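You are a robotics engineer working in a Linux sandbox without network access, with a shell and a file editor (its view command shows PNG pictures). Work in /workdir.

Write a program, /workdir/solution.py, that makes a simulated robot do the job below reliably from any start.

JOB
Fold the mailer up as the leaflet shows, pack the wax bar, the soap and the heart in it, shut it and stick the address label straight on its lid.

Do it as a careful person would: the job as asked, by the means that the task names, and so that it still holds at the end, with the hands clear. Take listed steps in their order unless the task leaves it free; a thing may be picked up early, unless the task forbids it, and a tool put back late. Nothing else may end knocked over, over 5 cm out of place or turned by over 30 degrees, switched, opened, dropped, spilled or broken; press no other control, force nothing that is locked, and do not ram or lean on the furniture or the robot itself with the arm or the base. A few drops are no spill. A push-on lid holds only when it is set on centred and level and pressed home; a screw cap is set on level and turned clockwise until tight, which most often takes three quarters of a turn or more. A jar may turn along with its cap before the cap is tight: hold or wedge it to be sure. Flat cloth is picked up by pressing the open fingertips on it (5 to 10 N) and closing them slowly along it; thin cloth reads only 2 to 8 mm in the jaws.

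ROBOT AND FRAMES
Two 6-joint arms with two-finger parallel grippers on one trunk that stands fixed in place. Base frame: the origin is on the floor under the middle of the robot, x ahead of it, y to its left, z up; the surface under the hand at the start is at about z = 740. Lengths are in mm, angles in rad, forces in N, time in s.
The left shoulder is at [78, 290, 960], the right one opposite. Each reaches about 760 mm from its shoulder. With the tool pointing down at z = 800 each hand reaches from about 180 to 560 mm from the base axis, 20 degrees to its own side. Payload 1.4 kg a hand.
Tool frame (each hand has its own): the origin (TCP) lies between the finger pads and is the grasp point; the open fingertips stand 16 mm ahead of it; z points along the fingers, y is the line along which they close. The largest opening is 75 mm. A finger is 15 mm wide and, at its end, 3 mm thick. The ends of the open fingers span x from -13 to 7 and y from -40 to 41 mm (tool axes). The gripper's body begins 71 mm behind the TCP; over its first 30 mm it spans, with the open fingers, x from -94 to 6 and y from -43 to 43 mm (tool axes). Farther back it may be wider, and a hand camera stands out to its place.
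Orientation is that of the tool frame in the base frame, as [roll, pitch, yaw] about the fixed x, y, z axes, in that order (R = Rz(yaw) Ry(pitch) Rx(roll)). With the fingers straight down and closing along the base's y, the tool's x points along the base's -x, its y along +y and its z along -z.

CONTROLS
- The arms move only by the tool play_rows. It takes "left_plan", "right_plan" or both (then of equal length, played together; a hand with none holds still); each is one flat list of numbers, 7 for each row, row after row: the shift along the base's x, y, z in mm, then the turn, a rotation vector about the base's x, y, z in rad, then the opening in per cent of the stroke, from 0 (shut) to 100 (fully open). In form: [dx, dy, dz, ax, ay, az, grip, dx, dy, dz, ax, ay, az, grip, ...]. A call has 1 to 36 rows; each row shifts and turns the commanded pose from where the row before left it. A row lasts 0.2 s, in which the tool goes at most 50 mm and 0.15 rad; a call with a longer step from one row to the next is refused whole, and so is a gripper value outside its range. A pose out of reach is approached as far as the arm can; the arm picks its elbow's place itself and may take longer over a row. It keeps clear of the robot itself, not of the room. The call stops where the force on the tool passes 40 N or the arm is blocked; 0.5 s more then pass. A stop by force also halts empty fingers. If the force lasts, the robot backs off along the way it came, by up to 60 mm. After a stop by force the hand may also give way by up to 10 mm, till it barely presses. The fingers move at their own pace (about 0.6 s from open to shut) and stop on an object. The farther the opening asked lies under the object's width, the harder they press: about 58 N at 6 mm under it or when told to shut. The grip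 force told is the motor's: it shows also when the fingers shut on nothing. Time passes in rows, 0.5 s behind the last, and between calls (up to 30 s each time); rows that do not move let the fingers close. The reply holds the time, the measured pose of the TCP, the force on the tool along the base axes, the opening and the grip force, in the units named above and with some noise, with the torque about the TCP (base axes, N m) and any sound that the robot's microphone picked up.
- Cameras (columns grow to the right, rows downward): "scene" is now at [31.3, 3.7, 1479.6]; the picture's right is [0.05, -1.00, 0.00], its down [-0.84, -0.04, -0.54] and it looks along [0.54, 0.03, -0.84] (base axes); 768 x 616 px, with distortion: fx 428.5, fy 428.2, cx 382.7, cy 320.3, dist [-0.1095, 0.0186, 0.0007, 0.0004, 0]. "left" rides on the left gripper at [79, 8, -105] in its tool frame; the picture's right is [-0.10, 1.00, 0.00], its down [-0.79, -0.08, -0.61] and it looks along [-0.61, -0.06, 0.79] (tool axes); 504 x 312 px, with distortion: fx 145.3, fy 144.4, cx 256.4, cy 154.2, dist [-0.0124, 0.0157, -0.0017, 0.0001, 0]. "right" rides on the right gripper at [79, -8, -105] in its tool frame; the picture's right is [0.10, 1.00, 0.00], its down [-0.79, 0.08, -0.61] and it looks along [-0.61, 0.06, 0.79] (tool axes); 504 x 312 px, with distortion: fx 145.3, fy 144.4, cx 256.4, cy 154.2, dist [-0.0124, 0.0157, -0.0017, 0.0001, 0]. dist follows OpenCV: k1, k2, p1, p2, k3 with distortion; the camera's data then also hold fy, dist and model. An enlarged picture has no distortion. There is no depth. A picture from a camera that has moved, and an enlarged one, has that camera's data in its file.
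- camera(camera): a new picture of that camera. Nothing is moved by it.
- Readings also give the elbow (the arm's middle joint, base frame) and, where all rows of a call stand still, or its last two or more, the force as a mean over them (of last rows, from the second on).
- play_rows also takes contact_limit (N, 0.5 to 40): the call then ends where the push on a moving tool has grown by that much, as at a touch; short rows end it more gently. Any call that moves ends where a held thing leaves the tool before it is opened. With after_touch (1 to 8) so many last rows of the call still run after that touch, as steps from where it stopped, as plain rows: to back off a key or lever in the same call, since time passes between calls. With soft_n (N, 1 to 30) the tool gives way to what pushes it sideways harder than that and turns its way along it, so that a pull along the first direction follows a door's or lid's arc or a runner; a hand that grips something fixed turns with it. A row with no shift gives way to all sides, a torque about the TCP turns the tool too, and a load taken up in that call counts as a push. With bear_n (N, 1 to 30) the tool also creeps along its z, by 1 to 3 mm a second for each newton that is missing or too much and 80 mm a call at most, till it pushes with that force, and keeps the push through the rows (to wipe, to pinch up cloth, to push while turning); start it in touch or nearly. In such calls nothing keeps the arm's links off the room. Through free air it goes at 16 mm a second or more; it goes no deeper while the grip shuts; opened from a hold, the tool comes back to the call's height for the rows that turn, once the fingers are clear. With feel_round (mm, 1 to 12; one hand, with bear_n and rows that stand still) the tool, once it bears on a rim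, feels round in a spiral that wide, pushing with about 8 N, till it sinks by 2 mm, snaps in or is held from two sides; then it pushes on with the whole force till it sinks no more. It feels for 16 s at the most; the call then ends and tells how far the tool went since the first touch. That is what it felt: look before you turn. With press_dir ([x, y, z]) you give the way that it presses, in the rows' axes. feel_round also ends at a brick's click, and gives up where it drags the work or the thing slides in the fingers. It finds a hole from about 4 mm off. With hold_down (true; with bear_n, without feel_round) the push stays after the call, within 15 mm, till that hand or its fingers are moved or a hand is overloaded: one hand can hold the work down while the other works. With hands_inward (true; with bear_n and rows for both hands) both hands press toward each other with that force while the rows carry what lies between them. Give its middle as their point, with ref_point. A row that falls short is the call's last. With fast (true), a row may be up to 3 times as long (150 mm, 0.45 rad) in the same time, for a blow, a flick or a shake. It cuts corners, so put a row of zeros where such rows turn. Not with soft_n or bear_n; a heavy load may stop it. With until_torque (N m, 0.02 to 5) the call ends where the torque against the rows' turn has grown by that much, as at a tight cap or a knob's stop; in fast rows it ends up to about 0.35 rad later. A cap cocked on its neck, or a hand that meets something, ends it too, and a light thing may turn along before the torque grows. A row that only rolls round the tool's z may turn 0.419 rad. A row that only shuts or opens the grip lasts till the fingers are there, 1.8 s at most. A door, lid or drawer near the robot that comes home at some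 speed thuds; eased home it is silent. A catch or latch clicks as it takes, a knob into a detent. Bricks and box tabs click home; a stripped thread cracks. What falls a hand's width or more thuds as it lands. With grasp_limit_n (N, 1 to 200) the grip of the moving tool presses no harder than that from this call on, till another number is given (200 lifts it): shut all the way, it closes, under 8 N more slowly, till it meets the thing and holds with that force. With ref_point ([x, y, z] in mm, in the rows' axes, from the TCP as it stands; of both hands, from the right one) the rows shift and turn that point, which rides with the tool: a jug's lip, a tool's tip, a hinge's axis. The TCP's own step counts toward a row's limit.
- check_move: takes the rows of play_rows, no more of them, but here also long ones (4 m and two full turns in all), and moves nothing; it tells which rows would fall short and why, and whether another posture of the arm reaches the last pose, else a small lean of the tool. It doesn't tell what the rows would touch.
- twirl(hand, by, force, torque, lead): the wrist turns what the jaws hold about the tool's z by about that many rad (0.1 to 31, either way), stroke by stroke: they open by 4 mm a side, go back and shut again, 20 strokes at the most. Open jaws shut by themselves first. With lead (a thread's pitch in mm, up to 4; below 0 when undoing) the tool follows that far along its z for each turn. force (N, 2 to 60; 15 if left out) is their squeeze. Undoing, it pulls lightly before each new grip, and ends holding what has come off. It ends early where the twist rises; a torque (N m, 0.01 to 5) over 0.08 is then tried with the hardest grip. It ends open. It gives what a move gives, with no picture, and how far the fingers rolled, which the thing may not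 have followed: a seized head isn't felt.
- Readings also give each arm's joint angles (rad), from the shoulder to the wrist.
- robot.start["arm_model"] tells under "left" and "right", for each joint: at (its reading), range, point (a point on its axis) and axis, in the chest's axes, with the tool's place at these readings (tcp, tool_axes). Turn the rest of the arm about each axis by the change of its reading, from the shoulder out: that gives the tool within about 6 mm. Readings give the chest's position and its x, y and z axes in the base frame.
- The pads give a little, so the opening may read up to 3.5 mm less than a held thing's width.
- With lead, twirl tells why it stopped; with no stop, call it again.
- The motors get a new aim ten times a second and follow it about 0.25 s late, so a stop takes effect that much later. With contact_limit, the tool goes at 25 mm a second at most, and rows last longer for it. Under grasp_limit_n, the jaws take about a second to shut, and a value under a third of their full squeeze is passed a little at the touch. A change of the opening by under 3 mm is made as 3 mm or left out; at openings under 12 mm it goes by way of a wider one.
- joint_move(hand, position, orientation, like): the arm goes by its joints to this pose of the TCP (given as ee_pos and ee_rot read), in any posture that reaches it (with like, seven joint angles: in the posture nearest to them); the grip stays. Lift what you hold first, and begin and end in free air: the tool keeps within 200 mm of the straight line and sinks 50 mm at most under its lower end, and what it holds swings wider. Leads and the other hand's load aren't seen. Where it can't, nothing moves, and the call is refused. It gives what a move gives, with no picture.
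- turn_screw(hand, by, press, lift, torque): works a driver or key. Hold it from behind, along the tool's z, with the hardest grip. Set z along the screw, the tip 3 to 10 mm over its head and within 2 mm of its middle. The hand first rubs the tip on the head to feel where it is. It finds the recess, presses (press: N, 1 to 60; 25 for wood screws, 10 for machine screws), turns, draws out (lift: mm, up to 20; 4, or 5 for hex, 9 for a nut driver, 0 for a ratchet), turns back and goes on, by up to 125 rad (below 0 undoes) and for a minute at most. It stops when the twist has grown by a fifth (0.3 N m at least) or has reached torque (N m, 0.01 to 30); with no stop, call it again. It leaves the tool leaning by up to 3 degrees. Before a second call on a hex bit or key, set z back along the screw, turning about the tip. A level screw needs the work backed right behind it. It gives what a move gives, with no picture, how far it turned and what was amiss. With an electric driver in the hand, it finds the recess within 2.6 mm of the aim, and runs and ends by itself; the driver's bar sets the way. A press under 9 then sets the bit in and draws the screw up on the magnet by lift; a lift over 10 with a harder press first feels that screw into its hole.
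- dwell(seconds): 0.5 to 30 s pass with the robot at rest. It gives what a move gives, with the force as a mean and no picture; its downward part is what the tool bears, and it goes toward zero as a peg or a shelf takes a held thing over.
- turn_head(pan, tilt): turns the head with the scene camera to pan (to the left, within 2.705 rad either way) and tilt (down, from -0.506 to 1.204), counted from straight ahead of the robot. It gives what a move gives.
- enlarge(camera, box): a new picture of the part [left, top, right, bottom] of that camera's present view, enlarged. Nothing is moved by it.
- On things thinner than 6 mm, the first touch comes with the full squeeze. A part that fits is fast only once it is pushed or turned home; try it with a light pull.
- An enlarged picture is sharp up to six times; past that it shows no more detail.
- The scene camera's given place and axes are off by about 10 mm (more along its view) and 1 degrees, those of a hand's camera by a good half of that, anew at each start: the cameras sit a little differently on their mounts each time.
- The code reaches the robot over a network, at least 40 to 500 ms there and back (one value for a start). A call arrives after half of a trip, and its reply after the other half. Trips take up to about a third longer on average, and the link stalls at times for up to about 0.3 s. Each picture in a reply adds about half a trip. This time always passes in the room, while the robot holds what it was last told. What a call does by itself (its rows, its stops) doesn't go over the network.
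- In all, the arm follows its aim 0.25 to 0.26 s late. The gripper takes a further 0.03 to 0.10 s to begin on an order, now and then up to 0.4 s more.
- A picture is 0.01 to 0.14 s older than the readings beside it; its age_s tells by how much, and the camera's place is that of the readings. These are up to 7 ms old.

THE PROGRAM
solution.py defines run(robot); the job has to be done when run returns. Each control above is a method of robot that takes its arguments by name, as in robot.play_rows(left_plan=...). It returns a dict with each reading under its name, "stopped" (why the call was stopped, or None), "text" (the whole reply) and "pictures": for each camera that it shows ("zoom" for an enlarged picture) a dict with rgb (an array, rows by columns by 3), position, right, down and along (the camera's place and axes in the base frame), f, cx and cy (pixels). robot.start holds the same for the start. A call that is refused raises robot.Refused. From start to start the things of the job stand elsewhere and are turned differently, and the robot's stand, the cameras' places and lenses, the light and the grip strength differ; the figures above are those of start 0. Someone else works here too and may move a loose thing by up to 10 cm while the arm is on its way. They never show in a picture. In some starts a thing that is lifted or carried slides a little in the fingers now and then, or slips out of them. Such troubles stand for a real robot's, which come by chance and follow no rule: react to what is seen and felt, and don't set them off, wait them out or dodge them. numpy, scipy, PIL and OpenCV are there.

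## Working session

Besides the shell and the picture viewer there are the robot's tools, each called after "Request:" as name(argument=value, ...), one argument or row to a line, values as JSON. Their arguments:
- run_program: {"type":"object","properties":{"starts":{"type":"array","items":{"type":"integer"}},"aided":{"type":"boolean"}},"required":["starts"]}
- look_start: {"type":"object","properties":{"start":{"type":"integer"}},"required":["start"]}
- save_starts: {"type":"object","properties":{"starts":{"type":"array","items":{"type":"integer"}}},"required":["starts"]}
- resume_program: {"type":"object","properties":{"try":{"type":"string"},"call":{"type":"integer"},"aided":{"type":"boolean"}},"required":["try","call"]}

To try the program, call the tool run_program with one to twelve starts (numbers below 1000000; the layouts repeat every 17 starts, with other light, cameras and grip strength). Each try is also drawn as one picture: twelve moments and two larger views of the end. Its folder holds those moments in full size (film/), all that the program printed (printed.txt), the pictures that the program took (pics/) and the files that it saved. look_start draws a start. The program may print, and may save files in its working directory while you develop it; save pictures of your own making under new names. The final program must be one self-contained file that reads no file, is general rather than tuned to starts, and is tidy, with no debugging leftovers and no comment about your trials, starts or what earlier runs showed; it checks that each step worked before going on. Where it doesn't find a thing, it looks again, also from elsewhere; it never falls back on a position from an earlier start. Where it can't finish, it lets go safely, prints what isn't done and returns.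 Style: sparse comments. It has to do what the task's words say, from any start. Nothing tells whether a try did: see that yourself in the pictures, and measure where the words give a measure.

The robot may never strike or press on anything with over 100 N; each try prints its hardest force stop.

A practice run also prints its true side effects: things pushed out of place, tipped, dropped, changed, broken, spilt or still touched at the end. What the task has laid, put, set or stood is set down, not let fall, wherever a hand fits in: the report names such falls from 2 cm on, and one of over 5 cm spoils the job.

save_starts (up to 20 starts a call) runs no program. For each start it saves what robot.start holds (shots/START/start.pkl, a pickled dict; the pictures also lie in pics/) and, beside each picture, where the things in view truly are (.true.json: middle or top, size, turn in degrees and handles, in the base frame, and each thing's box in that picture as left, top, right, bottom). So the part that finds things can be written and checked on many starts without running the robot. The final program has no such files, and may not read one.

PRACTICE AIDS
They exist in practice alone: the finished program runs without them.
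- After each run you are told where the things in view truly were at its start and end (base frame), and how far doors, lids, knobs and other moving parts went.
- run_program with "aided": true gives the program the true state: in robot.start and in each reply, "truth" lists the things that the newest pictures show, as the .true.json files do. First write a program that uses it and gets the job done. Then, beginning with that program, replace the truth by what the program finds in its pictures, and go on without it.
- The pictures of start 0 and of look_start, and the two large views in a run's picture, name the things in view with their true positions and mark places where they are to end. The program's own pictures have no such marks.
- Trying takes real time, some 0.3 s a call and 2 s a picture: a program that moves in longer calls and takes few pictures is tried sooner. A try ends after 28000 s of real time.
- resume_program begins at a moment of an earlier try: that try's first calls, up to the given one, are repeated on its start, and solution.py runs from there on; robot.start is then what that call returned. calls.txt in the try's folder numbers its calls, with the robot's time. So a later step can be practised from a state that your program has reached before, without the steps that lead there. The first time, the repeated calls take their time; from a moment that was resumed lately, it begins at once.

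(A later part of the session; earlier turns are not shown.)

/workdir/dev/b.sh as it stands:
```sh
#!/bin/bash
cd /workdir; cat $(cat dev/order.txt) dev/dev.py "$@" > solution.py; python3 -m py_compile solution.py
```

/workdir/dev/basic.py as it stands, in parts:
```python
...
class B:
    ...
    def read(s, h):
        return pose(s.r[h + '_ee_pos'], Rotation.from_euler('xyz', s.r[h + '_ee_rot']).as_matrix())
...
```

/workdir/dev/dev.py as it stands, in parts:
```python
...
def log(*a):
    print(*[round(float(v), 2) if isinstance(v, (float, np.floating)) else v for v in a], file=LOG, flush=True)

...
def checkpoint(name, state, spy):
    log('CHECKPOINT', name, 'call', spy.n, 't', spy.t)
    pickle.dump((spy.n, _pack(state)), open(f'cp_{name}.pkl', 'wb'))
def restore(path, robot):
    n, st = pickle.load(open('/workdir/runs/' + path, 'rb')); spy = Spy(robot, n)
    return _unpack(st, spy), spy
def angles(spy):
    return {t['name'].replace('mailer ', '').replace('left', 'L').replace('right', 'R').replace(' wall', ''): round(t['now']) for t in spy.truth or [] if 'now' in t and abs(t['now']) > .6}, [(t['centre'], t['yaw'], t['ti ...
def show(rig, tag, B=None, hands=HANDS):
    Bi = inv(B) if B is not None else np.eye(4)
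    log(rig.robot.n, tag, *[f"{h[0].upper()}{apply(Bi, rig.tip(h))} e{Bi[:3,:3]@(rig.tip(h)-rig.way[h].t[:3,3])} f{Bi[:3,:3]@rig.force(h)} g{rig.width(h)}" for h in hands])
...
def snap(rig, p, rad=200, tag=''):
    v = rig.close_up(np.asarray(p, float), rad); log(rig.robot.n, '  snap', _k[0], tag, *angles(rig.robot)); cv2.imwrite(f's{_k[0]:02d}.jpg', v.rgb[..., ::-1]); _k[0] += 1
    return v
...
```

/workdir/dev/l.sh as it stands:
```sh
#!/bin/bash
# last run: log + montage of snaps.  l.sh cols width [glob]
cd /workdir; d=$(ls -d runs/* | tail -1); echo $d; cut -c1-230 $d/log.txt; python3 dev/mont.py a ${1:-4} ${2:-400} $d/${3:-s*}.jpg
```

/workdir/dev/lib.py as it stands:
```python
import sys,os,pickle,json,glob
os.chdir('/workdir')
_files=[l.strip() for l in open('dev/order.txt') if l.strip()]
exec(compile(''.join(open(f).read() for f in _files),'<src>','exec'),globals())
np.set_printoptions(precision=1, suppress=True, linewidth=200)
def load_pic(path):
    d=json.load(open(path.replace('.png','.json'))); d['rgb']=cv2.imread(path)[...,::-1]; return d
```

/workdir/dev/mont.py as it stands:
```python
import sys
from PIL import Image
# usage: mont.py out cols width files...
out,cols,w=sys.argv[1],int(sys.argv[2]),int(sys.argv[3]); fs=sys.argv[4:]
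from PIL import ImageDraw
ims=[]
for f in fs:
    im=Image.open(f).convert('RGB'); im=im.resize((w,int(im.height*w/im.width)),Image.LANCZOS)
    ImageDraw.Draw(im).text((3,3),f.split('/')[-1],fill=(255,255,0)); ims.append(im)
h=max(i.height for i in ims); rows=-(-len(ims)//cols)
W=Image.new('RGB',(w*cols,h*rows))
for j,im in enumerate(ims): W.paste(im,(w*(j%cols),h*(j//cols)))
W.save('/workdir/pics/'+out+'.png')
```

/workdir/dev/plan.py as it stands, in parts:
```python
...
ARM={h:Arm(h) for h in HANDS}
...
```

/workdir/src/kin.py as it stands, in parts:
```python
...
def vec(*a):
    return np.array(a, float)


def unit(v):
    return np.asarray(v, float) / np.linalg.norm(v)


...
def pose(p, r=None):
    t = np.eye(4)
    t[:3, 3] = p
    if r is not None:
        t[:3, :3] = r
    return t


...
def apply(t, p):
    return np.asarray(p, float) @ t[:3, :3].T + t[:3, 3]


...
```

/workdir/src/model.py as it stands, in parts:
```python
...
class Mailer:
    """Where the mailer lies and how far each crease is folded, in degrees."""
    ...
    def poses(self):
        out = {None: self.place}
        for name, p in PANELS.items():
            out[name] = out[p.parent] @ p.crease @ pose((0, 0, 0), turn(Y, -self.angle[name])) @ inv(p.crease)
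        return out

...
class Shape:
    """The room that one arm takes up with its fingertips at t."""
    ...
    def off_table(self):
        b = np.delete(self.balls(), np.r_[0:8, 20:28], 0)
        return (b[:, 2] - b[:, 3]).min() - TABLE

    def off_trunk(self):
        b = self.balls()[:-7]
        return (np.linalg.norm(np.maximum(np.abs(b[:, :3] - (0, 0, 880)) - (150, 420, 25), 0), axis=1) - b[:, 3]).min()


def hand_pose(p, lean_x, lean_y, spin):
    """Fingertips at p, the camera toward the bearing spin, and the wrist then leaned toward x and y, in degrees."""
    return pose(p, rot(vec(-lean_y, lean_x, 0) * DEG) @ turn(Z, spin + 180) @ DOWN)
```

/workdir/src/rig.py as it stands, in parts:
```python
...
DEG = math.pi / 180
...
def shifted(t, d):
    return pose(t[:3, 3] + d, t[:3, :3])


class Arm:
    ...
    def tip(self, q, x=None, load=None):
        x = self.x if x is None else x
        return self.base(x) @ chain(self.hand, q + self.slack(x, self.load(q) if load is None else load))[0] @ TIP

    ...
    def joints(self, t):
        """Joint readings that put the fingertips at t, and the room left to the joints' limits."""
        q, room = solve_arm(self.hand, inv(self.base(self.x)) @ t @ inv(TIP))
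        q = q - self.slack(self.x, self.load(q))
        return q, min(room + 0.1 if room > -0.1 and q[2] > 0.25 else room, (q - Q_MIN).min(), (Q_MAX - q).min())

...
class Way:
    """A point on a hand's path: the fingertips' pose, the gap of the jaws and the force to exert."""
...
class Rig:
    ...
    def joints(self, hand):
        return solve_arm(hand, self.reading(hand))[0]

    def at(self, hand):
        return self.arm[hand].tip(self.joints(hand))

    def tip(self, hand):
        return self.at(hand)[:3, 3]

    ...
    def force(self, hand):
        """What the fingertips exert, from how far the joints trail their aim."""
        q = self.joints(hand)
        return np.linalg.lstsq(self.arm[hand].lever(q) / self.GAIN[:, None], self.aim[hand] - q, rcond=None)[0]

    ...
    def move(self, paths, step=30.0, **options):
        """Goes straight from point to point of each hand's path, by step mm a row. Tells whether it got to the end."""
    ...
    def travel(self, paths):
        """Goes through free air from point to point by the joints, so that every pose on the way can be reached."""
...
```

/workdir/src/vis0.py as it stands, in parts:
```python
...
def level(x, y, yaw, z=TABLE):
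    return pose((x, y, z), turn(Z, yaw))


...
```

```bash
cd /workdir
sed -n 113,117p runs/030_start4/calls.txt | cut -c1-300; cat > dev/p2.py <<'EOF'
exec(open('/workdir/dev/plan.py').read())
B=level(386.8,-6,-1.4)
for lx,t in ((0,55),(0,68),(12,40),(12,55),(12,68),(-12,68),(-25,68)):
    T=B@hand_pose((-30,290,30),lx,t,180); s=Shape(ARM[L],T)
    print(lx,t,np.degrees(ARM[L].joints(T)[0]).round(),round(s.room,2),round(s.off_table()),round(s.off_trunk()),[ (a.round(),r) for a,b,r in s.links[1:]])
EOF
python3 dev/p2.py; python3 dev/mont.py a 4 380 runs/030_start4/film/*0[6-9]*.png 2>/dev/null; ls runs/030_start4/film
```

```text
113 212.0 s play_rows
114 213.7 s play_rows
115 215.3 s play_rows
116 216.6 s play_rows
117 216.8 s enlarge
0 55 [-21.  53.  95.  60.  40. -35.] 0.49 34 119 [(array([412., 433., 875.]), 43), (array([444., 445., 940.]), 45), (array([ 276.,  381., 1116.]), 50)]
0 68 [-23.  65.  84.  77.  32. -51.] 0.18 15 120 [(array([412., 453., 838.]), 43), (array([461., 473., 890.]), 45), (array([ 297.,  402., 1068.]), 50)]
12 40 [-14.  52.  89.  64.  55. -23.] 0.42 37 139 [(array([445., 396., 898.]), 43), (array([475., 403., 964.]), 45), (array([ 282.,  355., 1119.]), 50)]
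12 55 [-18.  62.  81.  76.  45. -36.] 0.21 17 141 [(array([443., 427., 863.]), 43), (array([487., 441., 921.]), 45), (array([ 300.,  379., 1080.]), 50)]
12 68 [-21.  74.  70.  92.  38. -51.] -0.06 -1 141 [(array([441., 446., 828.]), 43), (array([497., 467., 871.]), 45), (array([ 314.,  397., 1030.]), 50)]
-12 68 [-26.  58.  96.  63.  27. -51.] 0.43 13 100 [(array([382., 457., 842.]), 43), (array([423., 476., 901.]), 45), (array([ 280.,  406., 1096.]), 50)]
-25 68 [-29.  53. 109.  47.  20. -50.] 0.31 6 91 [(array([348., 458., 839.]), 43), (array([380., 475., 904.]), 45), (array([ 262.,  409., 1118.]), 50)]
00_89s.png
01_102s.png
02_109s.png
03_123s.png
04_137s.png
05_152s.png
06_162s.png
07_181s.png
08_202s.png
09_225s.png
10_237s.png
11_259s.png
```

```bash
cd /workdir; cat > dev/e13.py <<'EOF'
def run(robot):
    (rig,m,edge),robot=restore('021_start4/cp_A.pkl',robot)
    B=m.place
    def H(p,o,f=(0,0,0),gap=0,off=(0,0,0)): return Way(B@hand_pose(vec(*p),*o)@pose(-vec(*off)),gap,B[:3,:3]@vec(*f))
    ho=(-1,-48,179)
    def S(tag): show(rig,tag,B); snap(rig,apply(B,(0,100,80)),220)
    rig.travel({R:[H((-25,-60,90),ho),H((-25,-25,25),ho)]})
    rig.move({R:[H((-25,-25,2),ho),H((-25,-25,2),ho,(0,0,-15))]},8)
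    t0,F,press=-20,3,2
    def K(p,t,f=(0,0,0),lx=0): return H(p,(lx,t,180),f,0,(0,-2,0))
    def W(a,t,r=293,F=F,lx=0):
        p=apply(Mailer(np.eye(4),{'back':a,'lid':a,'tuck':.25*a}).poses()['tuck'],(-30,r,0)); u=unit(vec(-30,59,0)-p)
        return K(p,t,F*u+0.1*a*vec(0,u[2],-u[1]),lx)
    rig.travel({L:[K((-30,303,60),t0),K((-30,302,20),t0)]})
    rig.move({L:[K((-30,301,0),t0),K((-30,301,0),t0,(0,0,-2))]},8)
    rig.move({L:[K((-30,294,0),t0,(0,-1,-2)),K((-30,294,0),t0,(0,-F-1,-2)),K((-30,294,0),t0,(0,-F,-0.5)),K((-30,294,0),-5,(0,-F,-0.5)),W(0.5,5),W(2,20)]},4)
    rig.move({L:[W(6,40,lx=-12),W(10,58,285,1.5,lx=-25),H((-30,262,80),(-33,65,183))]},8); S('under')
    for p,o in (((-30,226,91),(-32,72,185)),((-30,181,87),(-28,72,185)),((-30,135,87),(-24,71,180)),((-30,102,80),(-15,57,180)),((-30,73,68),(-10,45,180)),((-30,53,57),(0,30,180)),((-30,30,48),(0,10,180))):
        rig.move({L:H(p,o)},10); S(str(p))
    rig.move({L:[H((-30,53,57),(0,30,180)),H((-30,90,60),(-10,45,180))]},10); S('off')
    checkpoint('B1',[rig,m,edge],robot)
EOF
dev/b.sh dev/e13.py
```

```text
(no output)
```

Request:
resume_program(
  try="runs/021_start4",
  call=50,
  aided=true,
)

```text
start 4: the program ran to its end; ended at 121 s after 23 calls; force stops 0; side effects: order box is still touched; picture: runs/031_start4/film.png
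truly, at the start (base frame, mm): mailer middle [386.0, -65.0, 741.0], turned -15.0 degrees; wax bar middle [228.0, 450.0, 748.0], turned -87.0 degrees; mailer inside top [387.0, -61.0, 743.0], turned -15.0 degrees; soap middle [506.0, 306.0, 748.0], turned 0.0 degrees; heart middle [272.0, 283.0, 748.0], turned 176.0 degrees; address label middle [385.0, -379.0, 815.0], turned -63.0 degrees; mailer front wall middle [364.0, -153.0, 741.0], turned to 0.0 degrees (shut 90.0, open 0.0); mailer left lid wing middle [325.0, 137.0, 741.0], turned to 0.0 degrees (shut 90.0, open 0.0); mailer left front ear middle [247.0, -121.0, 741.0], turned to -0.0 degrees (shut 90.0, open 0.0); mailer left outer wall middle [261.0, -33.0, 741.0], turned to -0.0 degrees (shut 90.0, open 0.0); mailer tuck flap middle [453.0, 191.0, 741.0], turned to -0.0 degrees (shut 90.0, open 0.0); mailer left wall top middle [227.0, -24.0, 741.0], turned to 0.0 degrees (shut 90.0, open 0.0); mailer lid middle [431.0, 109.0, 741.0], turned to -0.0 degrees (shut 90.0, open 0.0); mailer back wall middle [409.0, 23.0, 741.0], turned to -0.0 degrees (shut 90.0, open 0.0); mailer left inner wall middle [194.0, -15.0, 741.0], turned to 0.0 degrees (shut 90.0, open 0.0); mailer left back ear middle [291.0, 52.0, 741.0], turned to 0.0 degrees (shut 90.0, open 0.0)
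truly, at the end (base frame, mm): mailer middle [385.0, -31.0, 741.0], turned -1.0 degrees; wax bar middle [228.0, 450.0, 748.0], turned -87.0 degrees; mailer inside top [385.0, -27.0, 743.0], turned -1.0 degrees; soap middle [506.0, 306.0, 748.0], turned 0.0 degrees; heart middle [272.0, 283.0, 748.0], turned 176.0 degrees; address label middle [385.0, -379.0, 815.0], turned -63.0 degrees; mailer front wall middle [383.0, -121.0, 742.0], turned to 0.0 degrees (shut 90.0, open 0.0); mailer back wall middle [386.0, 59.0, 742.0], turned to 0.0 degrees (shut 90.0, open 0.0); mailer lid middle [388.0, 148.0, 742.0], turned to -0.0 degrees (shut 90.0, open 0.0); mailer left front ear middle [262.0, -118.0, 742.0], turned to 0.0 degrees (shut 90.0, open 0.0); mailer left back ear middle [265.0, 60.0, 742.0], turned to 0.0 degrees (shut 90.0, open 0.0); mailer left outer wall middle [255.0, -29.0, 741.0], turned to 0.0 degrees (shut 90.0, open 0.0); mailer left lid wing middle [277.0, 151.0, 742.0], turned to 0.0 degrees (shut 90.0, open 0.0); mailer left wall top middle [220.0, -29.0, 741.0], turned to 0.0 degrees (shut 90.0, open 0.0); mailer right front ear middle [505.0, -122.0, 742.0], turned to 0.0 degrees (shut 90.0, open 0.0); mailer right outer wall middle [515.0, -33.0, 741.0], turned to 0.0 degrees (shut 90.0, open 0.0)
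truly, parts that move: mailer front wall turns from 90 (shut) to 0 (open) degrees: 0 at the start, 0 to 0 on the way, 0 at the end; mailer left lid wing turns from 90 (shut) to 0 (open) degrees: 0 at the start, 0 to 0 on the way, 0 at the end; mailer left front ear turns from 90 (shut) to 0 (open) degrees: -0 at the start, -0 to -0 on the way, 0 at the end; mailer left outer wall turns from 90 (shut) to 0 (open) degrees: -0 at the start, -0 to -0 on the way, 0 at the end; mailer tuck flap turns from 90 (shut) to 0 (open) degrees: -0 at the start, -0 to 0.8 on the way, 0.8 at the end; mailer left wall top turns from 90 (shut) to 0 (open) degrees: 0 at the start, 0 to 0 on the way, 0 at the end; mailer lid turns from 90 (shut) to 0 (open) degrees: -0 at the start, -0 to 1.8 on the way, -0 at the end; mailer back wall turns from 90 (shut) to 0 (open) degrees: -0 at the start, -0 to 1.9 on the way, 0 at the end
```

```bash
cd /workdir; dev/l.sh 5 320
```

```text
runs/031_start4
56 under L[-31.7 262.6  78.4] e[-1.7  0.6 -1.6] f[ 1. -1.  0.] g0.0 R[-26.9 -26.6  -0.5] e[-1.9 -1.6 -2.5] f[  0.4   0.7 -14.3] g0.0
57   snap 0  {'tuck flap': 1} [([385.0, -31.0, 741.0], -1.0, 0)]
58 (-30, 226, 91) L[-32.1 225.6  90.3] e[-2.1 -0.4 -0.7] f[ 3.  -1.8  1. ] g0.0 R[-26.9 -26.7  -0.5] e[-1.9 -1.7 -2.5] f[  0.4   0.7 -14.4] g0.0
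59   snap 1  {'tuck flap': 1} [([385.0, -31.0, 741.0], -1.0, 0)]
60 (-30, 181, 87) L[-31.2 180.   87.1] e[-1.2 -1.   0.1] f[-0.7  1.1 -0.4] g0.0 R[-26.8 -26.7  -0.5] e[-1.8 -1.7 -2.5] f[  0.4   0.7 -14.4] g0.0
61   snap 2  {'tuck flap': 1} [([385.0, -31.0, 741.0], -1.0, 0)]
62 (-30, 135, 87) L[-28.  134.8  87.8] e[ 2.  -0.2  0.8] f[-0.1  0.4  0.1] g0.0 R[-26.9 -26.6  -0.5] e[-1.9 -1.6 -2.5] f[  0.4   0.7 -14.3] g0.0
63   snap 3  {'tuck flap': 1} [([385.0, -31.0, 741.0], -1.0, 0)]
64 (-30, 102, 80) L[-30.9 102.4  79.7] e[-0.9  0.4 -0.3] f[-0.1 -0.  -0.3] g0.0 R[-26.8 -26.7  -0.5] e[-1.8 -1.7 -2.5] f[  0.4   0.8 -14.4] g0.0
65   snap 4  {} [([385.0, -31.0, 741.0], -1.0, 0)]
66 (-30, 73, 68) L[-30.9  72.6  68. ] e[-0.9 -0.4  0. ] f[-0.   0.5 -0.1] g0.0 R[-26.9 -26.6  -0.5] e[-1.9 -1.6 -2.5] f[  0.4   0.8 -14.4] g0.0
67   snap 5  {} [([385.0, -31.0, 741.0], -1.0, 0)]
68 (-30, 53, 57) L[-30.2  51.9  57.2] e[-0.2 -1.1  0.2] f[-0.1  0.4  0.4] g0.0 R[-26.8 -26.7  -0.5] e[-1.8 -1.7 -2.5] f[  0.3   0.7 -14.5] g0.0
69   snap 6  {} [([385.0, -31.0, 741.0], -1.0, 0)]
70 (-30, 30, 48) L[-30.   29.1  47. ] e[-0.  -0.9 -1. ] f[-0.1  0.5  0.6] g0.0 R[-26.9 -26.5  -0.5] e[-1.9 -1.5 -2.5] f[  0.4   0.7 -14.4] g0.0
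71   snap 7  {} [([385.0, -31.0, 741.0], -1.0, 0)]
72 off L[-30.8  90.4  59.9] e[-0.8  0.4 -0.1] f[-0.1  0.  -0.1] g0.0 R[-27.  -26.5  -0.5] e[-2.  -1.5 -2.5] f[  0.4   0.7 -14.4] g0.0
73   snap 8  {} [([385.0, -31.0, 741.0], -1.0, 0)]
CHECKPOINT B1 call 73 t 120.5
```

View /workdir/pics/a.png

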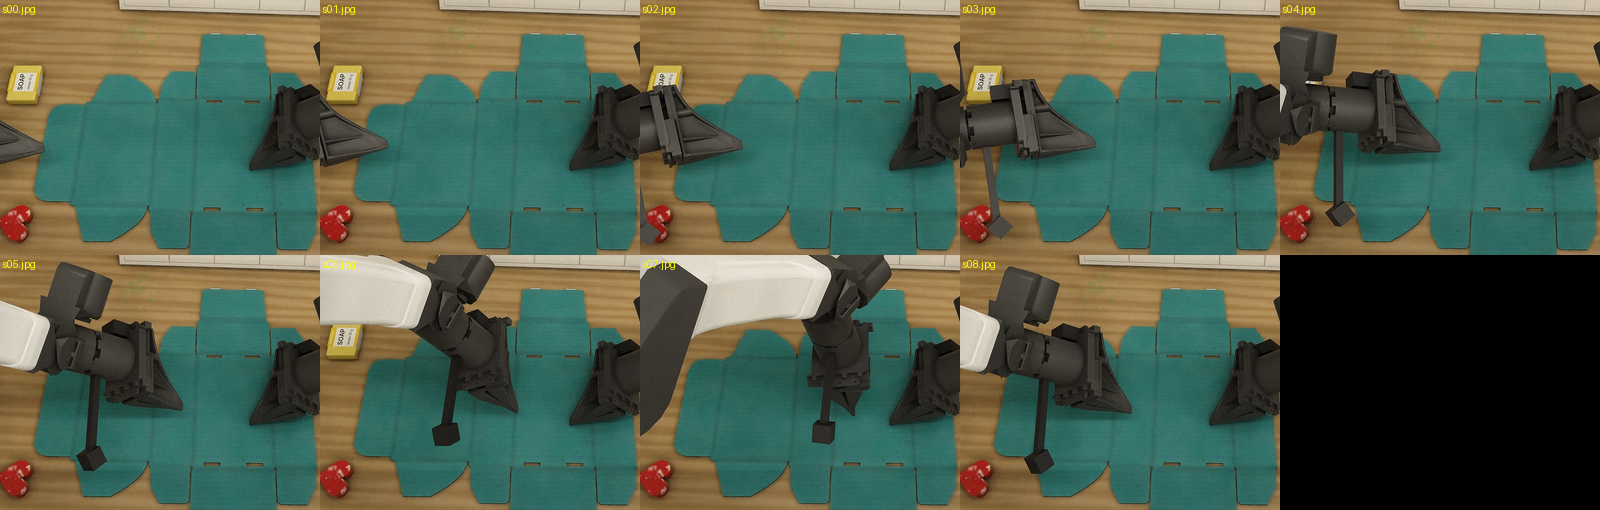

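```bash
cd /workdir; python3 - <<'EOF'
s=open('dev/e13.py').read()
s=s.replace("W(0.5,5),W(2,20)]},4)","W(0.5,5),W(1.5,20),W(2.5,56),W(4,62,275,1)]},4); S('rolled')")
s=s.replace("[W(6,40,lx=-12),W(10,58,285,1.5,lx=-25),H((-30,262,80),(-33,65,183))]","[W(8,62,275,0,lx=-20),H((-30,255,80),(-33,65,183))]")
open('dev/e13.py','w').write(s)
EOF
dev/b.sh dev/e13.py
```

```text
(no output)
```

Request:
resume_program(
  try="runs/021_start4",
  call=50,
  aided=true,
)

```text
start 4: the program ran to its end; ended at 124 s after 24 calls; force stops 0; side effects: order box is still touched; order box lid is still touched; picture: runs/032_start4/film.png
truly, at the start (base frame, mm): mailer middle [386.0, -65.0, 741.0], turned -15.0 degrees; wax bar middle [228.0, 450.0, 748.0], turned -87.0 degrees; mailer inside top [387.0, -61.0, 743.0], turned -15.0 degrees; soap middle [506.0, 306.0, 748.0], turned 0.0 degrees; heart middle [272.0, 283.0, 748.0], turned 176.0 degrees; address label middle [385.0, -379.0, 815.0], turned -63.0 degrees; mailer front wall middle [364.0, -153.0, 741.0], turned to 0.0 degrees (shut 90.0, open 0.0); mailer left lid wing middle [325.0, 137.0, 741.0], turned to 0.0 degrees (shut 90.0, open 0.0); mailer left front ear middle [247.0, -121.0, 741.0], turned to -0.0 degrees (shut 90.0, open 0.0); mailer left outer wall middle [261.0, -33.0, 741.0], turned to -0.0 degrees (shut 90.0, open 0.0); mailer tuck flap middle [453.0, 191.0, 741.0], turned to -0.0 degrees (shut 90.0, open 0.0); mailer left wall top middle [227.0, -24.0, 741.0], turned to 0.0 degrees (shut 90.0, open 0.0); mailer lid middle [431.0, 109.0, 741.0], turned to -0.0 degrees (shut 90.0, open 0.0); mailer back wall middle [409.0, 23.0, 741.0], turned to -0.0 degrees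 (shut 90.0, open 0.0); mailer left inner wall middle [194.0, -15.0, 741.0], turned to 0.0 degrees (shut 90.0, open 0.0); mailer left back ear middle [291.0, 52.0, 741.0], turned to 0.0 degrees (shut 90.0, open 0.0)
truly, at the end (base frame, mm): mailer middle [385.0, -31.0, 741.0], turned -1.0 degrees; wax bar middle [228.0, 450.0, 748.0], turned -87.0 degrees; mailer inside top [385.0, -27.0, 743.0], turned -1.0 degrees; soap middle [506.0, 306.0, 748.0], turned 0.0 degrees; heart middle [272.0, 283.0, 748.0], turned 176.0 degrees; address label middle [385.0, -379.0, 815.0], turned -63.0 degrees; mailer lid middle [386.0, 74.0, 853.0], turned to 1.2 degrees (shut 90.0, open 0.0); mailer back wall middle [386.0, 40.0, 771.0], turned to 66.6 degrees (shut 90.0, open 0.0); mailer front wall middle [383.0, -122.0, 741.0], turned to 0.0 degrees (shut 90.0, open 0.0); mailer left lid wing middle [276.0, 76.0, 853.0], turned to 0.0 degrees (shut 90.0, open 0.0); mailer left back ear middle [265.0, 42.0, 769.0], turned to 0.0 degrees (shut 90.0, open 0.0); mailer left front ear middle [262.0, -119.0, 742.0], turned to 0.0 degrees (shut 90.0, open 0.0); mailer left outer wall middle [255.0, -29.0, 741.0], turned to 0.0 degrees (shut 90.0, open 0.0); mailer tuck flap middle [387.0, 106.0, 932.0], turned to 1.2 degrees (shut 90.0, open 0.0); mailer left wall top middle [220.0, -29.0, 742.0], turned to 0.0 degrees (shut 90.0, open 0.0); mailer right lid wing middle [497.0, 73.0, 853.0], turned to 0.0 degrees (shut 90.0, open 0.0)
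truly, parts that move: mailer front wall turns from 90 (shut) to 0 (open) degrees: 0 at the start, 0 to 0 on the way, 0 at the end; mailer left lid wing turns from 90 (shut) to 0 (open) degrees: 0 at the start, 0 to 0 on the way, 0 at the end; mailer left front ear turns from 90 (shut) to 0 (open) degrees: -0 at the start, -0 to -0 on the way, 0 at the end; mailer left outer wall turns from 90 (shut) to 0 (open) degrees: -0 at the start, -0 to -0 on the way, 0 at the end; mailer tuck flap turns from 90 (shut) to 0 (open) degrees: -0 at the start, -0 to 3.5 on the way, 1.2 at the end; mailer left wall top turns from 90 (shut) to 0 (open) degrees: 0 at the start, 0 to 0 on the way, 0 at the end; mailer lid turns from 90 (shut) to 0 (open) degrees: -0 at the start, -0 to 13.3 on the way, 1.2 at the end; mailer back wall turns from 90 (shut) to 0 (open) degrees: -0 at the start, -0 to 121.1 on the way, 66.6 at the end
```

```bash
cd /workdir; dev/l.sh 5 320
```

```text
runs/032_start4
55 rolled L[-28.4 277.7  23.1] e[ 1.6  3.3 -1.5] f[-0.1 -2.5  0.1] g0.0 R[-26.8 -26.5  -0.5] e[-1.8 -1.5 -2.5] f[  0.2   0.4 -14.4] g0.0
56   snap 0  {'tuck flap': 1, 'lid': 4, 'back': 4} [([385.0, -31.0, 741.0], -1.0, 0)]
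57 under L[-26.6 259.1  75.6] e[ 3.4  4.1 -4.4] f[ 0.6 -1.3  0.9] g0.0 R[-26.8 -26.4  -0.5] e[-1.8 -1.4 -2.5] f[  0.2   0.3 -14.3] g0.0
58   snap 1  {'tuck flap': 3, 'lid': 11, 'back': 13} [([385.0, -31.0, 741.0], -1.0, 0)]
59 (-30, 226, 91) L[-29.  229.1  86.3] e[ 1.   3.1 -4.7] f[ 0.7 -2.2  1.2] g0.0 R[-26.9 -26.4  -0.5] e[-1.9 -1.4 -2.5] f[  0.2   0.3 -14.3] g0.0
60   snap 2  {'tuck flap': 3, 'lid': 13, 'back': 18} [([385.0, -31.0, 741.0], -1.0, 0)]
61 (-30, 181, 87) L[-28.8 183.5  83.1] e[ 1.2  2.5 -3.9] f[-0.2 -1.4  0.8] g0.0 R[-26.8 -26.5  -0.5] e[-1.8 -1.5 -2.5] f[  0.2   0.4 -14.4] g0.0
62   snap 3  {'tuck flap': 2, 'lid': 13, 'back': 26} [([385.0, -31.0, 741.0], -1.0, 0)]
63 (-30, 135, 87) L[-27.5 138.7  83. ] e[ 2.5  3.7 -4. ] f[-0.3 -2.1  0. ] g0.0 R[-26.9 -26.5  -0.5] e[-1.9 -1.5 -2.5] f[  0.2   0.4 -14.4] g0.0
64   snap 4  {'lid': 9, 'tuck flap': 1, 'back': 42} [([385.0, -31.0, 741.0], -1.0, 0)]
65 (-30, 102, 80) L[-27.5 109.5  74.8] e[ 2.5  7.5 -5.2] f[ 0.3 -4.3 -0.5] g0.0 R[-26.8 -26.5  -0.5] e[-1.8 -1.5 -2.5] f[  0.2   0.4 -14.4] g0.0
66   snap 5  {'lid': 5, 'back': 55, 'tuck flap': 1} [([385.0, -31.0, 741.0], -1.0, 0)]
67 (-30, 73, 68) L[-29.   83.1  61.2] e[ 1.  10.1 -6.8] f[-0.3 -3.2 -0.3] g0.0 R[-26.9 -26.5  -0.5] e[-1.9 -1.5 -2.5] f[  0.2   0.4 -14.4] g0.0
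68   snap 6  {'lid': 2, 'back': 69, 'tuck flap': 1} [([385.0, -31.0, 741.0], -1.0, 0)]
69 (-30, 53, 57) L[-29.2  54.5  63.2] e[0.8 1.5 6.2] f[ 0.3 -2.7 -3.4] g0.0 R[-26.9 -26.5  -0.5] e[-1.9 -1.5 -2.5] f[  0.2   0.4 -14.4] g0.0
70   snap 7  {'back': 95, 'lid': 1, 'tuck flap': 1} [([385.0, -31.0, 741.0], -1.0, 0)]
71 (-30, 30, 48) L[-28.7  28.8  55.7] e[ 1.3 -1.2  7.7] f[-0.  -0.9 -3.1] g0.0 R[-26.9 -26.5  -0.5] e[-1.9 -1.5 -2.5] f[  0.2   0.4 -14.4] g0.0
72   snap 8  {'back': 121, 'lid': 1, 'tuck flap': 1} [([385.0, -31.0, 741.0], -1.0, 0)]
73 off L[-31.   91.1  58.9] e[-1.   1.1 -1.1] f[ 0.2 -0.4 -0.1] g0.0 R[-26.9 -26.5  -0.5] e[-1.9 -1.5 -2.5] f[  0.2   0.4 -14.4] g0.0
74   snap 9  {'lid': 1, 'back': 67, 'tuck flap': 1} [([385.0, -31.0, 741.0], -1.0, 0)]
CHECKPOINT B1 call 74 t 123.4
```

View /workdir/pics/a.png

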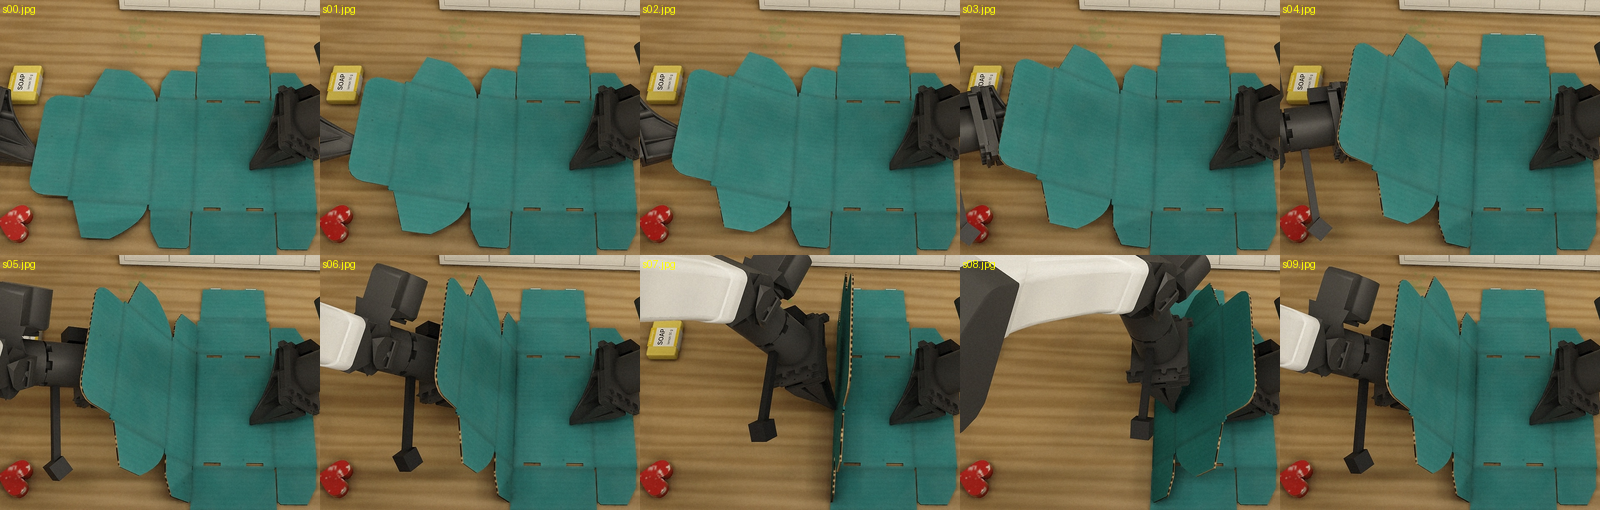

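```bash
cd /workdir; cat > dev/e14.py <<'EOF'
def run(robot):
    (rig,m,edge),robot=restore('032_start4/cp_B1.pkl',robot)
    B=m.place
    def H(p,o,f=(0,0,0),gap=0,off=(0,0,0)): return Way(B@hand_pose(vec(*p),*o)@pose(-vec(*off)),gap,B[:3,:3]@vec(*f))
    def S(tag): show(rig,tag,B,[L]); snap(rig,apply(B,(0,60,80)),200); log(robot.t,[(t['name'][7:],t['now']) for t in robot.truth if t.get('now')])
    def P(a,r=50): return H((-30,59+r*math.cos(a*DEG)+4*math.sin(a*DEG),1.35+r*math.sin(a*DEG)-4*math.cos(a*DEG)),(0,max(130-a,-25),180))
    off=H((-30,120,50),(-10,55,180))
    rig.move({L:off},10); S('rest')
    for a,dw in ((121,0),(121,15),(135,0),(150,0),(165,0)):
        rig.move({L:[P(b) for b in (*range(70,a,15),a)]},12)
        if a>=135 and rig.tip(R)[2]<760:
            t=rig.at(R); rig.way[R]=Way(t,0,rig.force(R)); rig.move({R:[Way(t),Way(shifted(t,(0,-30,10))),Way(shifted(t,(0,-150,40)))]},15)
        if dw: robot.dwell(seconds=dw)
        S(a)
        if a>=150: 
            rig.move({L:[P(b) for b in range(a,130,-15)]},12)
        rig.move({L:[P(b) for b in range(min(a,130),70,-15)]+[off]},12); S('rest')
        if a==135: 
            rig.move({R:[H((-25,-25,25),(-1,-48,179)),H((-25,-25,2),(-1,-48,179)),H((-25,-25,2),(-1,-48,179),(0,0,-15))]},12)
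            checkpoint('B2',[rig,m,edge],robot)
    robot.dwell(seconds=20); S('later')
EOF
dev/b.sh dev/e14.py
```

```text
(no output)
```

Request:
resume_program(
  try="runs/032_start4",
  call=74,
  aided=true,
)

```text
start 4: the program ran to its end; ended at 220 s after 31 calls; force stops 0; side effects: order box is still touched; order label feed is still touched; picture: runs/033_start4/film.png
truly, at the start (base frame, mm): mailer middle [386.0, -65.0, 741.0], turned -15.0 degrees; wax bar middle [228.0, 450.0, 748.0], turned -87.0 degrees; mailer inside top [387.0, -61.0, 743.0], turned -15.0 degrees; soap middle [506.0, 306.0, 748.0], turned 0.0 degrees; heart middle [272.0, 283.0, 748.0], turned 176.0 degrees; address label middle [385.0, -379.0, 815.0], turned -63.0 degrees; mailer front wall middle [364.0, -153.0, 741.0], turned to 0.0 degrees (shut 90.0, open 0.0); mailer left lid wing middle [325.0, 137.0, 741.0], turned to 0.0 degrees (shut 90.0, open 0.0); mailer left front ear middle [247.0, -121.0, 741.0], turned to -0.0 degrees (shut 90.0, open 0.0); mailer left outer wall middle [261.0, -33.0, 741.0], turned to -0.0 degrees (shut 90.0, open 0.0); mailer tuck flap middle [453.0, 191.0, 741.0], turned to -0.0 degrees (shut 90.0, open 0.0); mailer left wall top middle [227.0, -24.0, 741.0], turned to 0.0 degrees (shut 90.0, open 0.0); mailer lid middle [431.0, 109.0, 741.0], turned to -0.0 degrees (shut 90.0, open 0.0); mailer back wall middle [409.0, 23.0, 741.0], turned to -0.0 degrees (shut 90.0, open 0.0); mailer left inner wall middle [194.0, -15.0, 741.0], turned to 0.0 degrees (shut 90.0, open 0.0); mailer left back ear middle [291.0, 52.0, 741.0], turned to 0.0 degrees (shut 90.0, open 0.0)
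truly, at the end (base frame, mm): mailer middle [367.0, -156.0, 741.0], turned -4.0 degrees; wax bar middle [228.0, 450.0, 748.0], turned -87.0 degrees; mailer inside top [367.0, -152.0, 743.0], turned -4.0 degrees; soap middle [506.0, 306.0, 748.0], turned 0.0 degrees; heart middle [272.0, 283.0, 748.0], turned 176.0 degrees; address label middle [385.0, -383.0, 815.0], turned -63.0 degrees; mailer front wall middle [360.0, -246.0, 742.0], turned to 0.3 degrees (shut 90.0, open 0.0); mailer left front ear middle [239.0, -235.0, 742.0], turned to 0.0 degrees (shut 90.0, open 0.0); mailer left outer wall middle [237.0, -146.0, 742.0], turned to 0.0 degrees (shut 90.0, open 0.0); mailer back wall middle [373.0, -84.0, 770.0], turned to 65.7 degrees (shut 90.0, open 0.0); mailer left wall top middle [203.0, -143.0, 742.0], turned to 0.0 degrees (shut 90.0, open 0.0); mailer right front ear middle [481.0, -254.0, 742.0], turned to 0.0 degrees (shut 90.0, open 0.0); mailer left back ear middle [252.0, -75.0, 769.0], turned to 0.0 degrees (shut 90.0, open 0.0); mailer lid middle [375.0, -48.0, 852.0], turned to 1.1 degrees (shut 90.0, open 0.0); label feeder middle [422.0, -364.0, 777.0], turned -63.0 degrees; mailer right outer wall middle [497.0, -166.0, 742.0], turned to 0.0 degrees (shut 90.0, open 0.0)
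truly, parts that move: mailer front wall turns from 90 (shut) to 0 (open) degrees: 0 at the start, 0 to 0.3 on the way, 0.3 at the end; mailer left lid wing turns from 90 (shut) to 0 (open) degrees: 0 at the start, 0 to 0 on the way, 0 at the end; mailer left front ear turns from 90 (shut) to 0 (open) degrees: -0 at the start, -0 to -0 on the way, 0 at the end; mailer left outer wall turns from 90 (shut) to 0 (open) degrees: -0 at the start, -0 to -0 on the way, 0 at the end; mailer tuck flap turns from 90 (shut) to 0 (open) degrees: -0 at the start, -0.1 to 3.5 on the way, -0.1 at the end; mailer left wall top turns from 90 (shut) to 0 (open) degrees: 0 at the start, 0 to 0 on the way, 0 at the end; mailer lid turns from 90 (shut) to 0 (open) degrees: -0 at the start, -0 to 13.3 on the way, 1.1 at the end; mailer back wall turns from 90 (shut) to 0 (open) degrees: -0 at the start, -0 to 122.5 on the way, 65.7 at the end
```

```bash
cd /workdir; dev/l.sh 6 260 | grep -v snap
```

```text
runs/033_start4
75 rest L[-31.5 121.   48.6] e[-1.5  1.  -1.4] f[ 0.3 -0.4 -0.1] g0.0
125.2 [('lid', 1.0), ('back wall', 55.5), ('tuck flap', 1.2)]
77 121 L[-29.7  46.9  47.2] e[ 0.3 10.3  0.9] f[-0.5 -2.  -1.3] g0.0
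128.9 [('back wall', 107.3), ('lid', 0.3), ('tuck flap', 1.2)]
79 rest L[-31.6 120.1  49.1] e[-1.6  0.1 -0.9] f[ 0.3 -0.1  0.3] g0.0
132.7 [('lid', 0.3), ('back wall', 55.5), ('tuck flap', 1.2)]
82 121 L[-29.6  47.   46.6] e[ 0.4 10.4  0.3] f[-0.4 -2.1 -1.2] g0.0
152.1 [('back wall', 107.7), ('lid', 0.2), ('tuck flap', 1.2)]
84 rest L[-30.4 119.8  49.6] e[-0.4 -0.2 -0.4] f[0.2 0.1 0.2] g0.0
155.9 [('lid', 0.2), ('back wall', 55.5), ('tuck flap', 1.2)]
87 135 L[-28.   31.4  42.5] e[2.  4.9 3. ] f[-0.1 -1.2 -1.5] g0.0
164.3 [('back wall', 116.3), ('lid', 3.6), ('front wall', 0.1), ('tuck flap', 1.2)]
89 rest L[-31.3 120.6  49.2] e[-1.3  0.6 -0.8] f[ 0.3 -0.5 -0. ] g0.0
168.3 [('front wall', 0.2), ('lid', 1.0), ('back wall', 61.0), ('tuck flap', 1.2)]
CHECKPOINT B2 call 91 t 173.3
   TEXT 92 the left forearm leant on something, up to 7 N
   TEXT 93 right hand out of reach, approached as far as the arm can: row 1 (row 1: the arm would meet the other arm; short by 18.0 mm and 0.052 rad)
   TEXT 93 the left forearm leant on something, up to 5 N
93 150 L[-25.5  20.3  42.3] e[ 4.5  2.6 12.5] f[-0.3  0.4 -3.9] g0.0
178.9 [('back wall', 121.7), ('lid', 5.8), ('front wall', 0.2)]
   TEXT 95 the left forearm leant on something, up to 5 N
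96 rest L[-31.9 120.1  49.3] e[-1.9  0.1 -0.7] f[ 0.1 -0.   0.3] g0.0
184.3 [('back wall', 64.2), ('lid', 1.1), ('front wall', 0.2), ('tuck flap', -0.1)]
   TEXT 98 left hand out of reach, approached as far as the arm can: row 21 (row 21: the arm would meet the other arm; short by 8.0 mm and 0.087 rad)
   TEXT 98 the left forearm leant on something, up to 6 N
   TEXT 99 the left forearm leant on something, up to 5 N
99 165 L[-27.5  18.1  38.4] e[-1.4 -2.7 -1.1] f[0.1 0.1 0.2] g0.0
192.7 [('front wall', 0.2), ('back wall', 104.0), ('lid', 4.0)]
   TEXT 101 left hand out of reach, approached as far as the arm can: row 2 (row 2: joint 4 at its end (1 is at the shoulder); short by 6.0 mm and 0.035 rad)
102 rest L[-36.9 126.3  53.2] e[-6.9  6.3  3.2] f[  3.6 -11.   -3.6] g0.0
198.4 [('front wall', 0.3), ('back wall', 65.7), ('lid', 1.1)]
104 later L[-36.9 126.3  53.2] e[-6.9  6.3  3.2] f[  3.6 -11.   -3.6] g0.0
219.3 [('front wall', 0.3), ('back wall', 65.7), ('lid', 1.1)]
```

```bash
cd /workdir; cat > dev/e14.py <<'EOF'
def run(robot):
    (rig,m,edge),robot=restore('032_start4/cp_B1.pkl',robot)
    B=m.place
    def H(p,o,f=(0,0,0),gap=0,off=(0,0,0)): return Way(B@hand_pose(vec(*p),*o)@pose(-vec(*off)),gap,B[:3,:3]@vec(*f))
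    def S(tag): show(rig,tag,B,[L]); snap(rig,apply(B,(0,60,80)),200); log(robot.t,[(t['name'][7:],t['now']) for t in robot.truth if t.get('now')],angles(robot)[1])
    def P(a,r=45,F=0): return H((-30,59+r*math.cos(a*DEG)+3*math.sin(a*DEG),1.35+r*math.sin(a*DEG)-3*math.cos(a*DEG)),(0,max(135-a,5),180),F*vec(0,-math.sin(a*DEG),math.cos(a*DEG)))
    off=H((-30,120,50),(-10,55,180))
    rig.move({R:H((-25,-25,2),(-1,-48,179),(0,0,-20))})
    rig.move({L:[P(b,F=2) for b in (70,85,100,112)]},12); S(112)
    for a,F in ((118,2.5),(124,3),(130,3),(130,6),(130,9)):
        rig.move({L:P(a,F=F)},8); S((a,F))
    robot.dwell(seconds=10); S('dwell')
    rig.move({L:[P(b) for b in range(120,70,-15)]+[off]},12); S('rest')
    robot.dwell(seconds=30); S('later')
EOF
dev/b.sh dev/e14.py
```

```text
(no output)
```

Request:
resume_program(
  try="runs/032_start4",
  call=74,
  aided=true,
)

```text
start 4: the program ran to its end; ended at 181 s after 19 calls; force stops 0; side effects: order box is still touched; picture: runs/034_start4/film.png
truly, at the start (base frame, mm): mailer middle [386.0, -65.0, 741.0], turned -15.0 degrees; wax bar middle [228.0, 450.0, 748.0], turned -87.0 degrees; mailer inside top [387.0, -61.0, 743.0], turned -15.0 degrees; soap middle [506.0, 306.0, 748.0], turned 0.0 degrees; heart middle [272.0, 283.0, 748.0], turned 176.0 degrees; address label middle [385.0, -379.0, 815.0], turned -63.0 degrees; mailer front wall middle [364.0, -153.0, 741.0], turned to 0.0 degrees (shut 90.0, open 0.0); mailer left lid wing middle [325.0, 137.0, 741.0], turned to 0.0 degrees (shut 90.0, open 0.0); mailer left front ear middle [247.0, -121.0, 741.0], turned to -0.0 degrees (shut 90.0, open 0.0); mailer left outer wall middle [261.0, -33.0, 741.0],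 turned to -0.0 degrees (shut 90.0, open 0.0); mailer tuck flap middle [453.0, 191.0, 741.0], turned to -0.0 degrees (shut 90.0, open 0.0); mailer left wall top middle [227.0, -24.0, 741.0], turned to 0.0 degrees (shut 90.0, open 0.0); mailer lid middle [431.0, 109.0, 741.0], turned to -0.0 degrees (shut 90.0, open 0.0); mailer back wall middle [409.0, 23.0, 741.0], turned to -0.0 degrees (shut 90.0, open 0.0); mailer left inner wall middle [194.0, -15.0, 741.0], turned to 0.0 degrees (shut 90.0, open 0.0); mailer left back ear middle [291.0, 52.0, 741.0], turned to 0.0 degrees (shut 90.0, open 0.0)
truly, at the end (base frame, mm): mailer middle [385.0, -31.0, 741.0], turned -1.0 degrees; wax bar middle [228.0, 450.0, 748.0], turned -87.0 degrees; mailer inside top [385.0, -27.0, 743.0], turned -1.0 degrees; soap middle [506.0, 306.0, 748.0], turned 0.0 degrees; heart middle [272.0, 283.0, 748.0], turned 176.0 degrees; address label middle [385.0, -379.0, 815.0], turned -63.0 degrees; mailer front wall middle [383.0, -122.0, 741.0], turned to 0.0 degrees (shut 90.0, open 0.0); mailer back wall middle [386.0, 34.0, 773.0], turned to 78.8 degrees (shut 90.0, open 0.0); mailer lid middle [386.0, 51.0, 860.0], turned to 0.2 degrees (shut 90.0, open 0.0); mailer left front ear middle [262.0, -119.0, 742.0], turned to 0.0 degrees (shut 90.0, open 0.0); mailer left lid wing middle [276.0, 53.0, 860.0], turned to 0.0 degrees (shut 90.0, open 0.0); mailer left outer wall middle [255.0, -30.0, 741.0], turned to 0.0 degrees (shut 90.0, open 0.0); mailer left back ear middle [265.0, 36.0, 771.0], turned to -1.3 degrees (shut 90.0, open 0.0); mailer left wall top middle [220.0, -29.0, 742.0], turned to 0.0 degrees (shut 90.0, open 0.0); mailer right front ear middle [504.0, -123.0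, 742.0], turned to 0.0 degrees (shut 90.0, open 0.0); mailer tuck flap middle [386.0, 66.0, 943.0], turned to 1.2 degrees (shut 90.0, open 0.0)
truly, parts that move: mailer front wall turns from 90 (shut) to 0 (open) degrees: 0 at the start, 0 to 0 on the way, 0 at the end; mailer left lid wing turns from 90 (shut) to 0 (open) degrees: 0 at the start, 0 to 0 on the way, 0 at the end; mailer left front ear turns from 90 (shut) to 0 (open) degrees: -0 at the start, -0 to -0 on the way, 0 at the end; mailer left outer wall turns from 90 (shut) to 0 (open) degrees: -0 at the start, -0 to -0 on the way, 0 at the end; mailer tuck flap turns from 90 (shut) to 0 (open) degrees: -0 at the start, -0 to 1.2 on the way, 1.2 at the end; mailer left wall top turns from 90 (shut) to 0 (open) degrees: 0 at the start, 0 to 0 on the way, 0 at the end; mailer lid turns from 90 (shut) to 0 (open) degrees: -0 at the start, -0 to 1.2 on the way, 0.2 at the end; mailer back wall turns from 90 (shut) to 0 (open) degrees: -0 at the start, -0 to 137.1 on the way, 78.8 at the end
```

```bash
cd /workdir; dev/l.sh 5 300 | grep -v snap
```

```text
runs/034_start4
76 112 L[-30.3  46.7  44.5] e[-0.3  1.8  0.3] f[-0.1 -2.2 -1.2] g0.0
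127.8 [('back wall', 108.2), ('lid', 0.2), ('tuck flap', 1.2)] [([385.0, -31.0, 741.0], -1.0, 0)]
78 (118, 2.5) L[-30.1  41.9  42.9] e[-0.1  1.4  0.4] f[ 0.  -2.6 -1.6] g0.0
129.2 [('back wall', 114.9), ('lid', 0.2), ('tuck flap', 1.2)] [([385.0, -31.0, 741.0], -1.0, 0)]
80 (124, 3) L[-30.3  36.6  40.4] e[-0.3  0.2  0.1] f[-0.  -2.6 -1.7] g0.0
130.5 [('back wall', 122.2), ('lid', 0.2), ('tuck flap', 1.2)] [([385.0, -31.0, 741.0], -1.0, 0)]
82 (130, 3) L[-30.2  32.6  38. ] e[-0.2  0.2  0.3] f[-0.1 -2.2 -1.9] g0.0
131.8 [('back wall', 128.5), ('lid', 0.2), ('tuck flap', 1.2)] [([385.0, -31.0, 741.0], -1.0, 0)]
84 (130, 6) L[-29.9  27.9  34.8] e[ 0.1 -4.4 -2.9] f[ 0.1 -3.8 -2.4] g0.0
132.9 [('back wall', 134.9), ('lid', 0.2), ('left back ear', -1.1), ('tuck flap', 1.2), ('right back ear', -1.1)] [([385.0, -31.0, 741.0], -1.0, 0)]
86 (130, 9) L[-30.1  26.3  34. ] e[-0.1 -6.1 -3.8] f[ 0.1 -5.7 -3.8] g0.0
134.1 [('back wall', 136.4), ('lid', 0.2), ('left back ear', -3.5), ('tuck flap', 1.2)] [([385.0, -31.0, 741.0], -1.0, 0)]
88 dwell L[-30.1  26.3  34. ] e[-0.1 -6.1 -3.8] f[ 0.1 -5.7 -3.8] g0.0
145.0 [('back wall', 137.1), ('lid', 0.2), ('left back ear', -4.8), ('tuck flap', 1.2)] [([385.0, -31.0, 741.0], -1.0, 0)]
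90 rest L[-31.3 120.   48.1] e[-1.3  0.  -1.9] f[0.1 0.8 0.2] g0.0
149.2 [('back wall', 78.8), ('lid', 0.2), ('left back ear', -1.3), ('tuck flap', 1.2)] [([385.0, -31.0, 741.0], -1.0, 0)]
92 later L[-31.3 120.   48.1] e[-1.3  0.  -1.9] f[0.1 0.8 0.2] g0.0
180.1 [('back wall', 78.8), ('lid', 0.2), ('left back ear', -1.3), ('tuck flap', 1.2)] [([385.0, -31.0, 741.0], -1.0, 0)]
```

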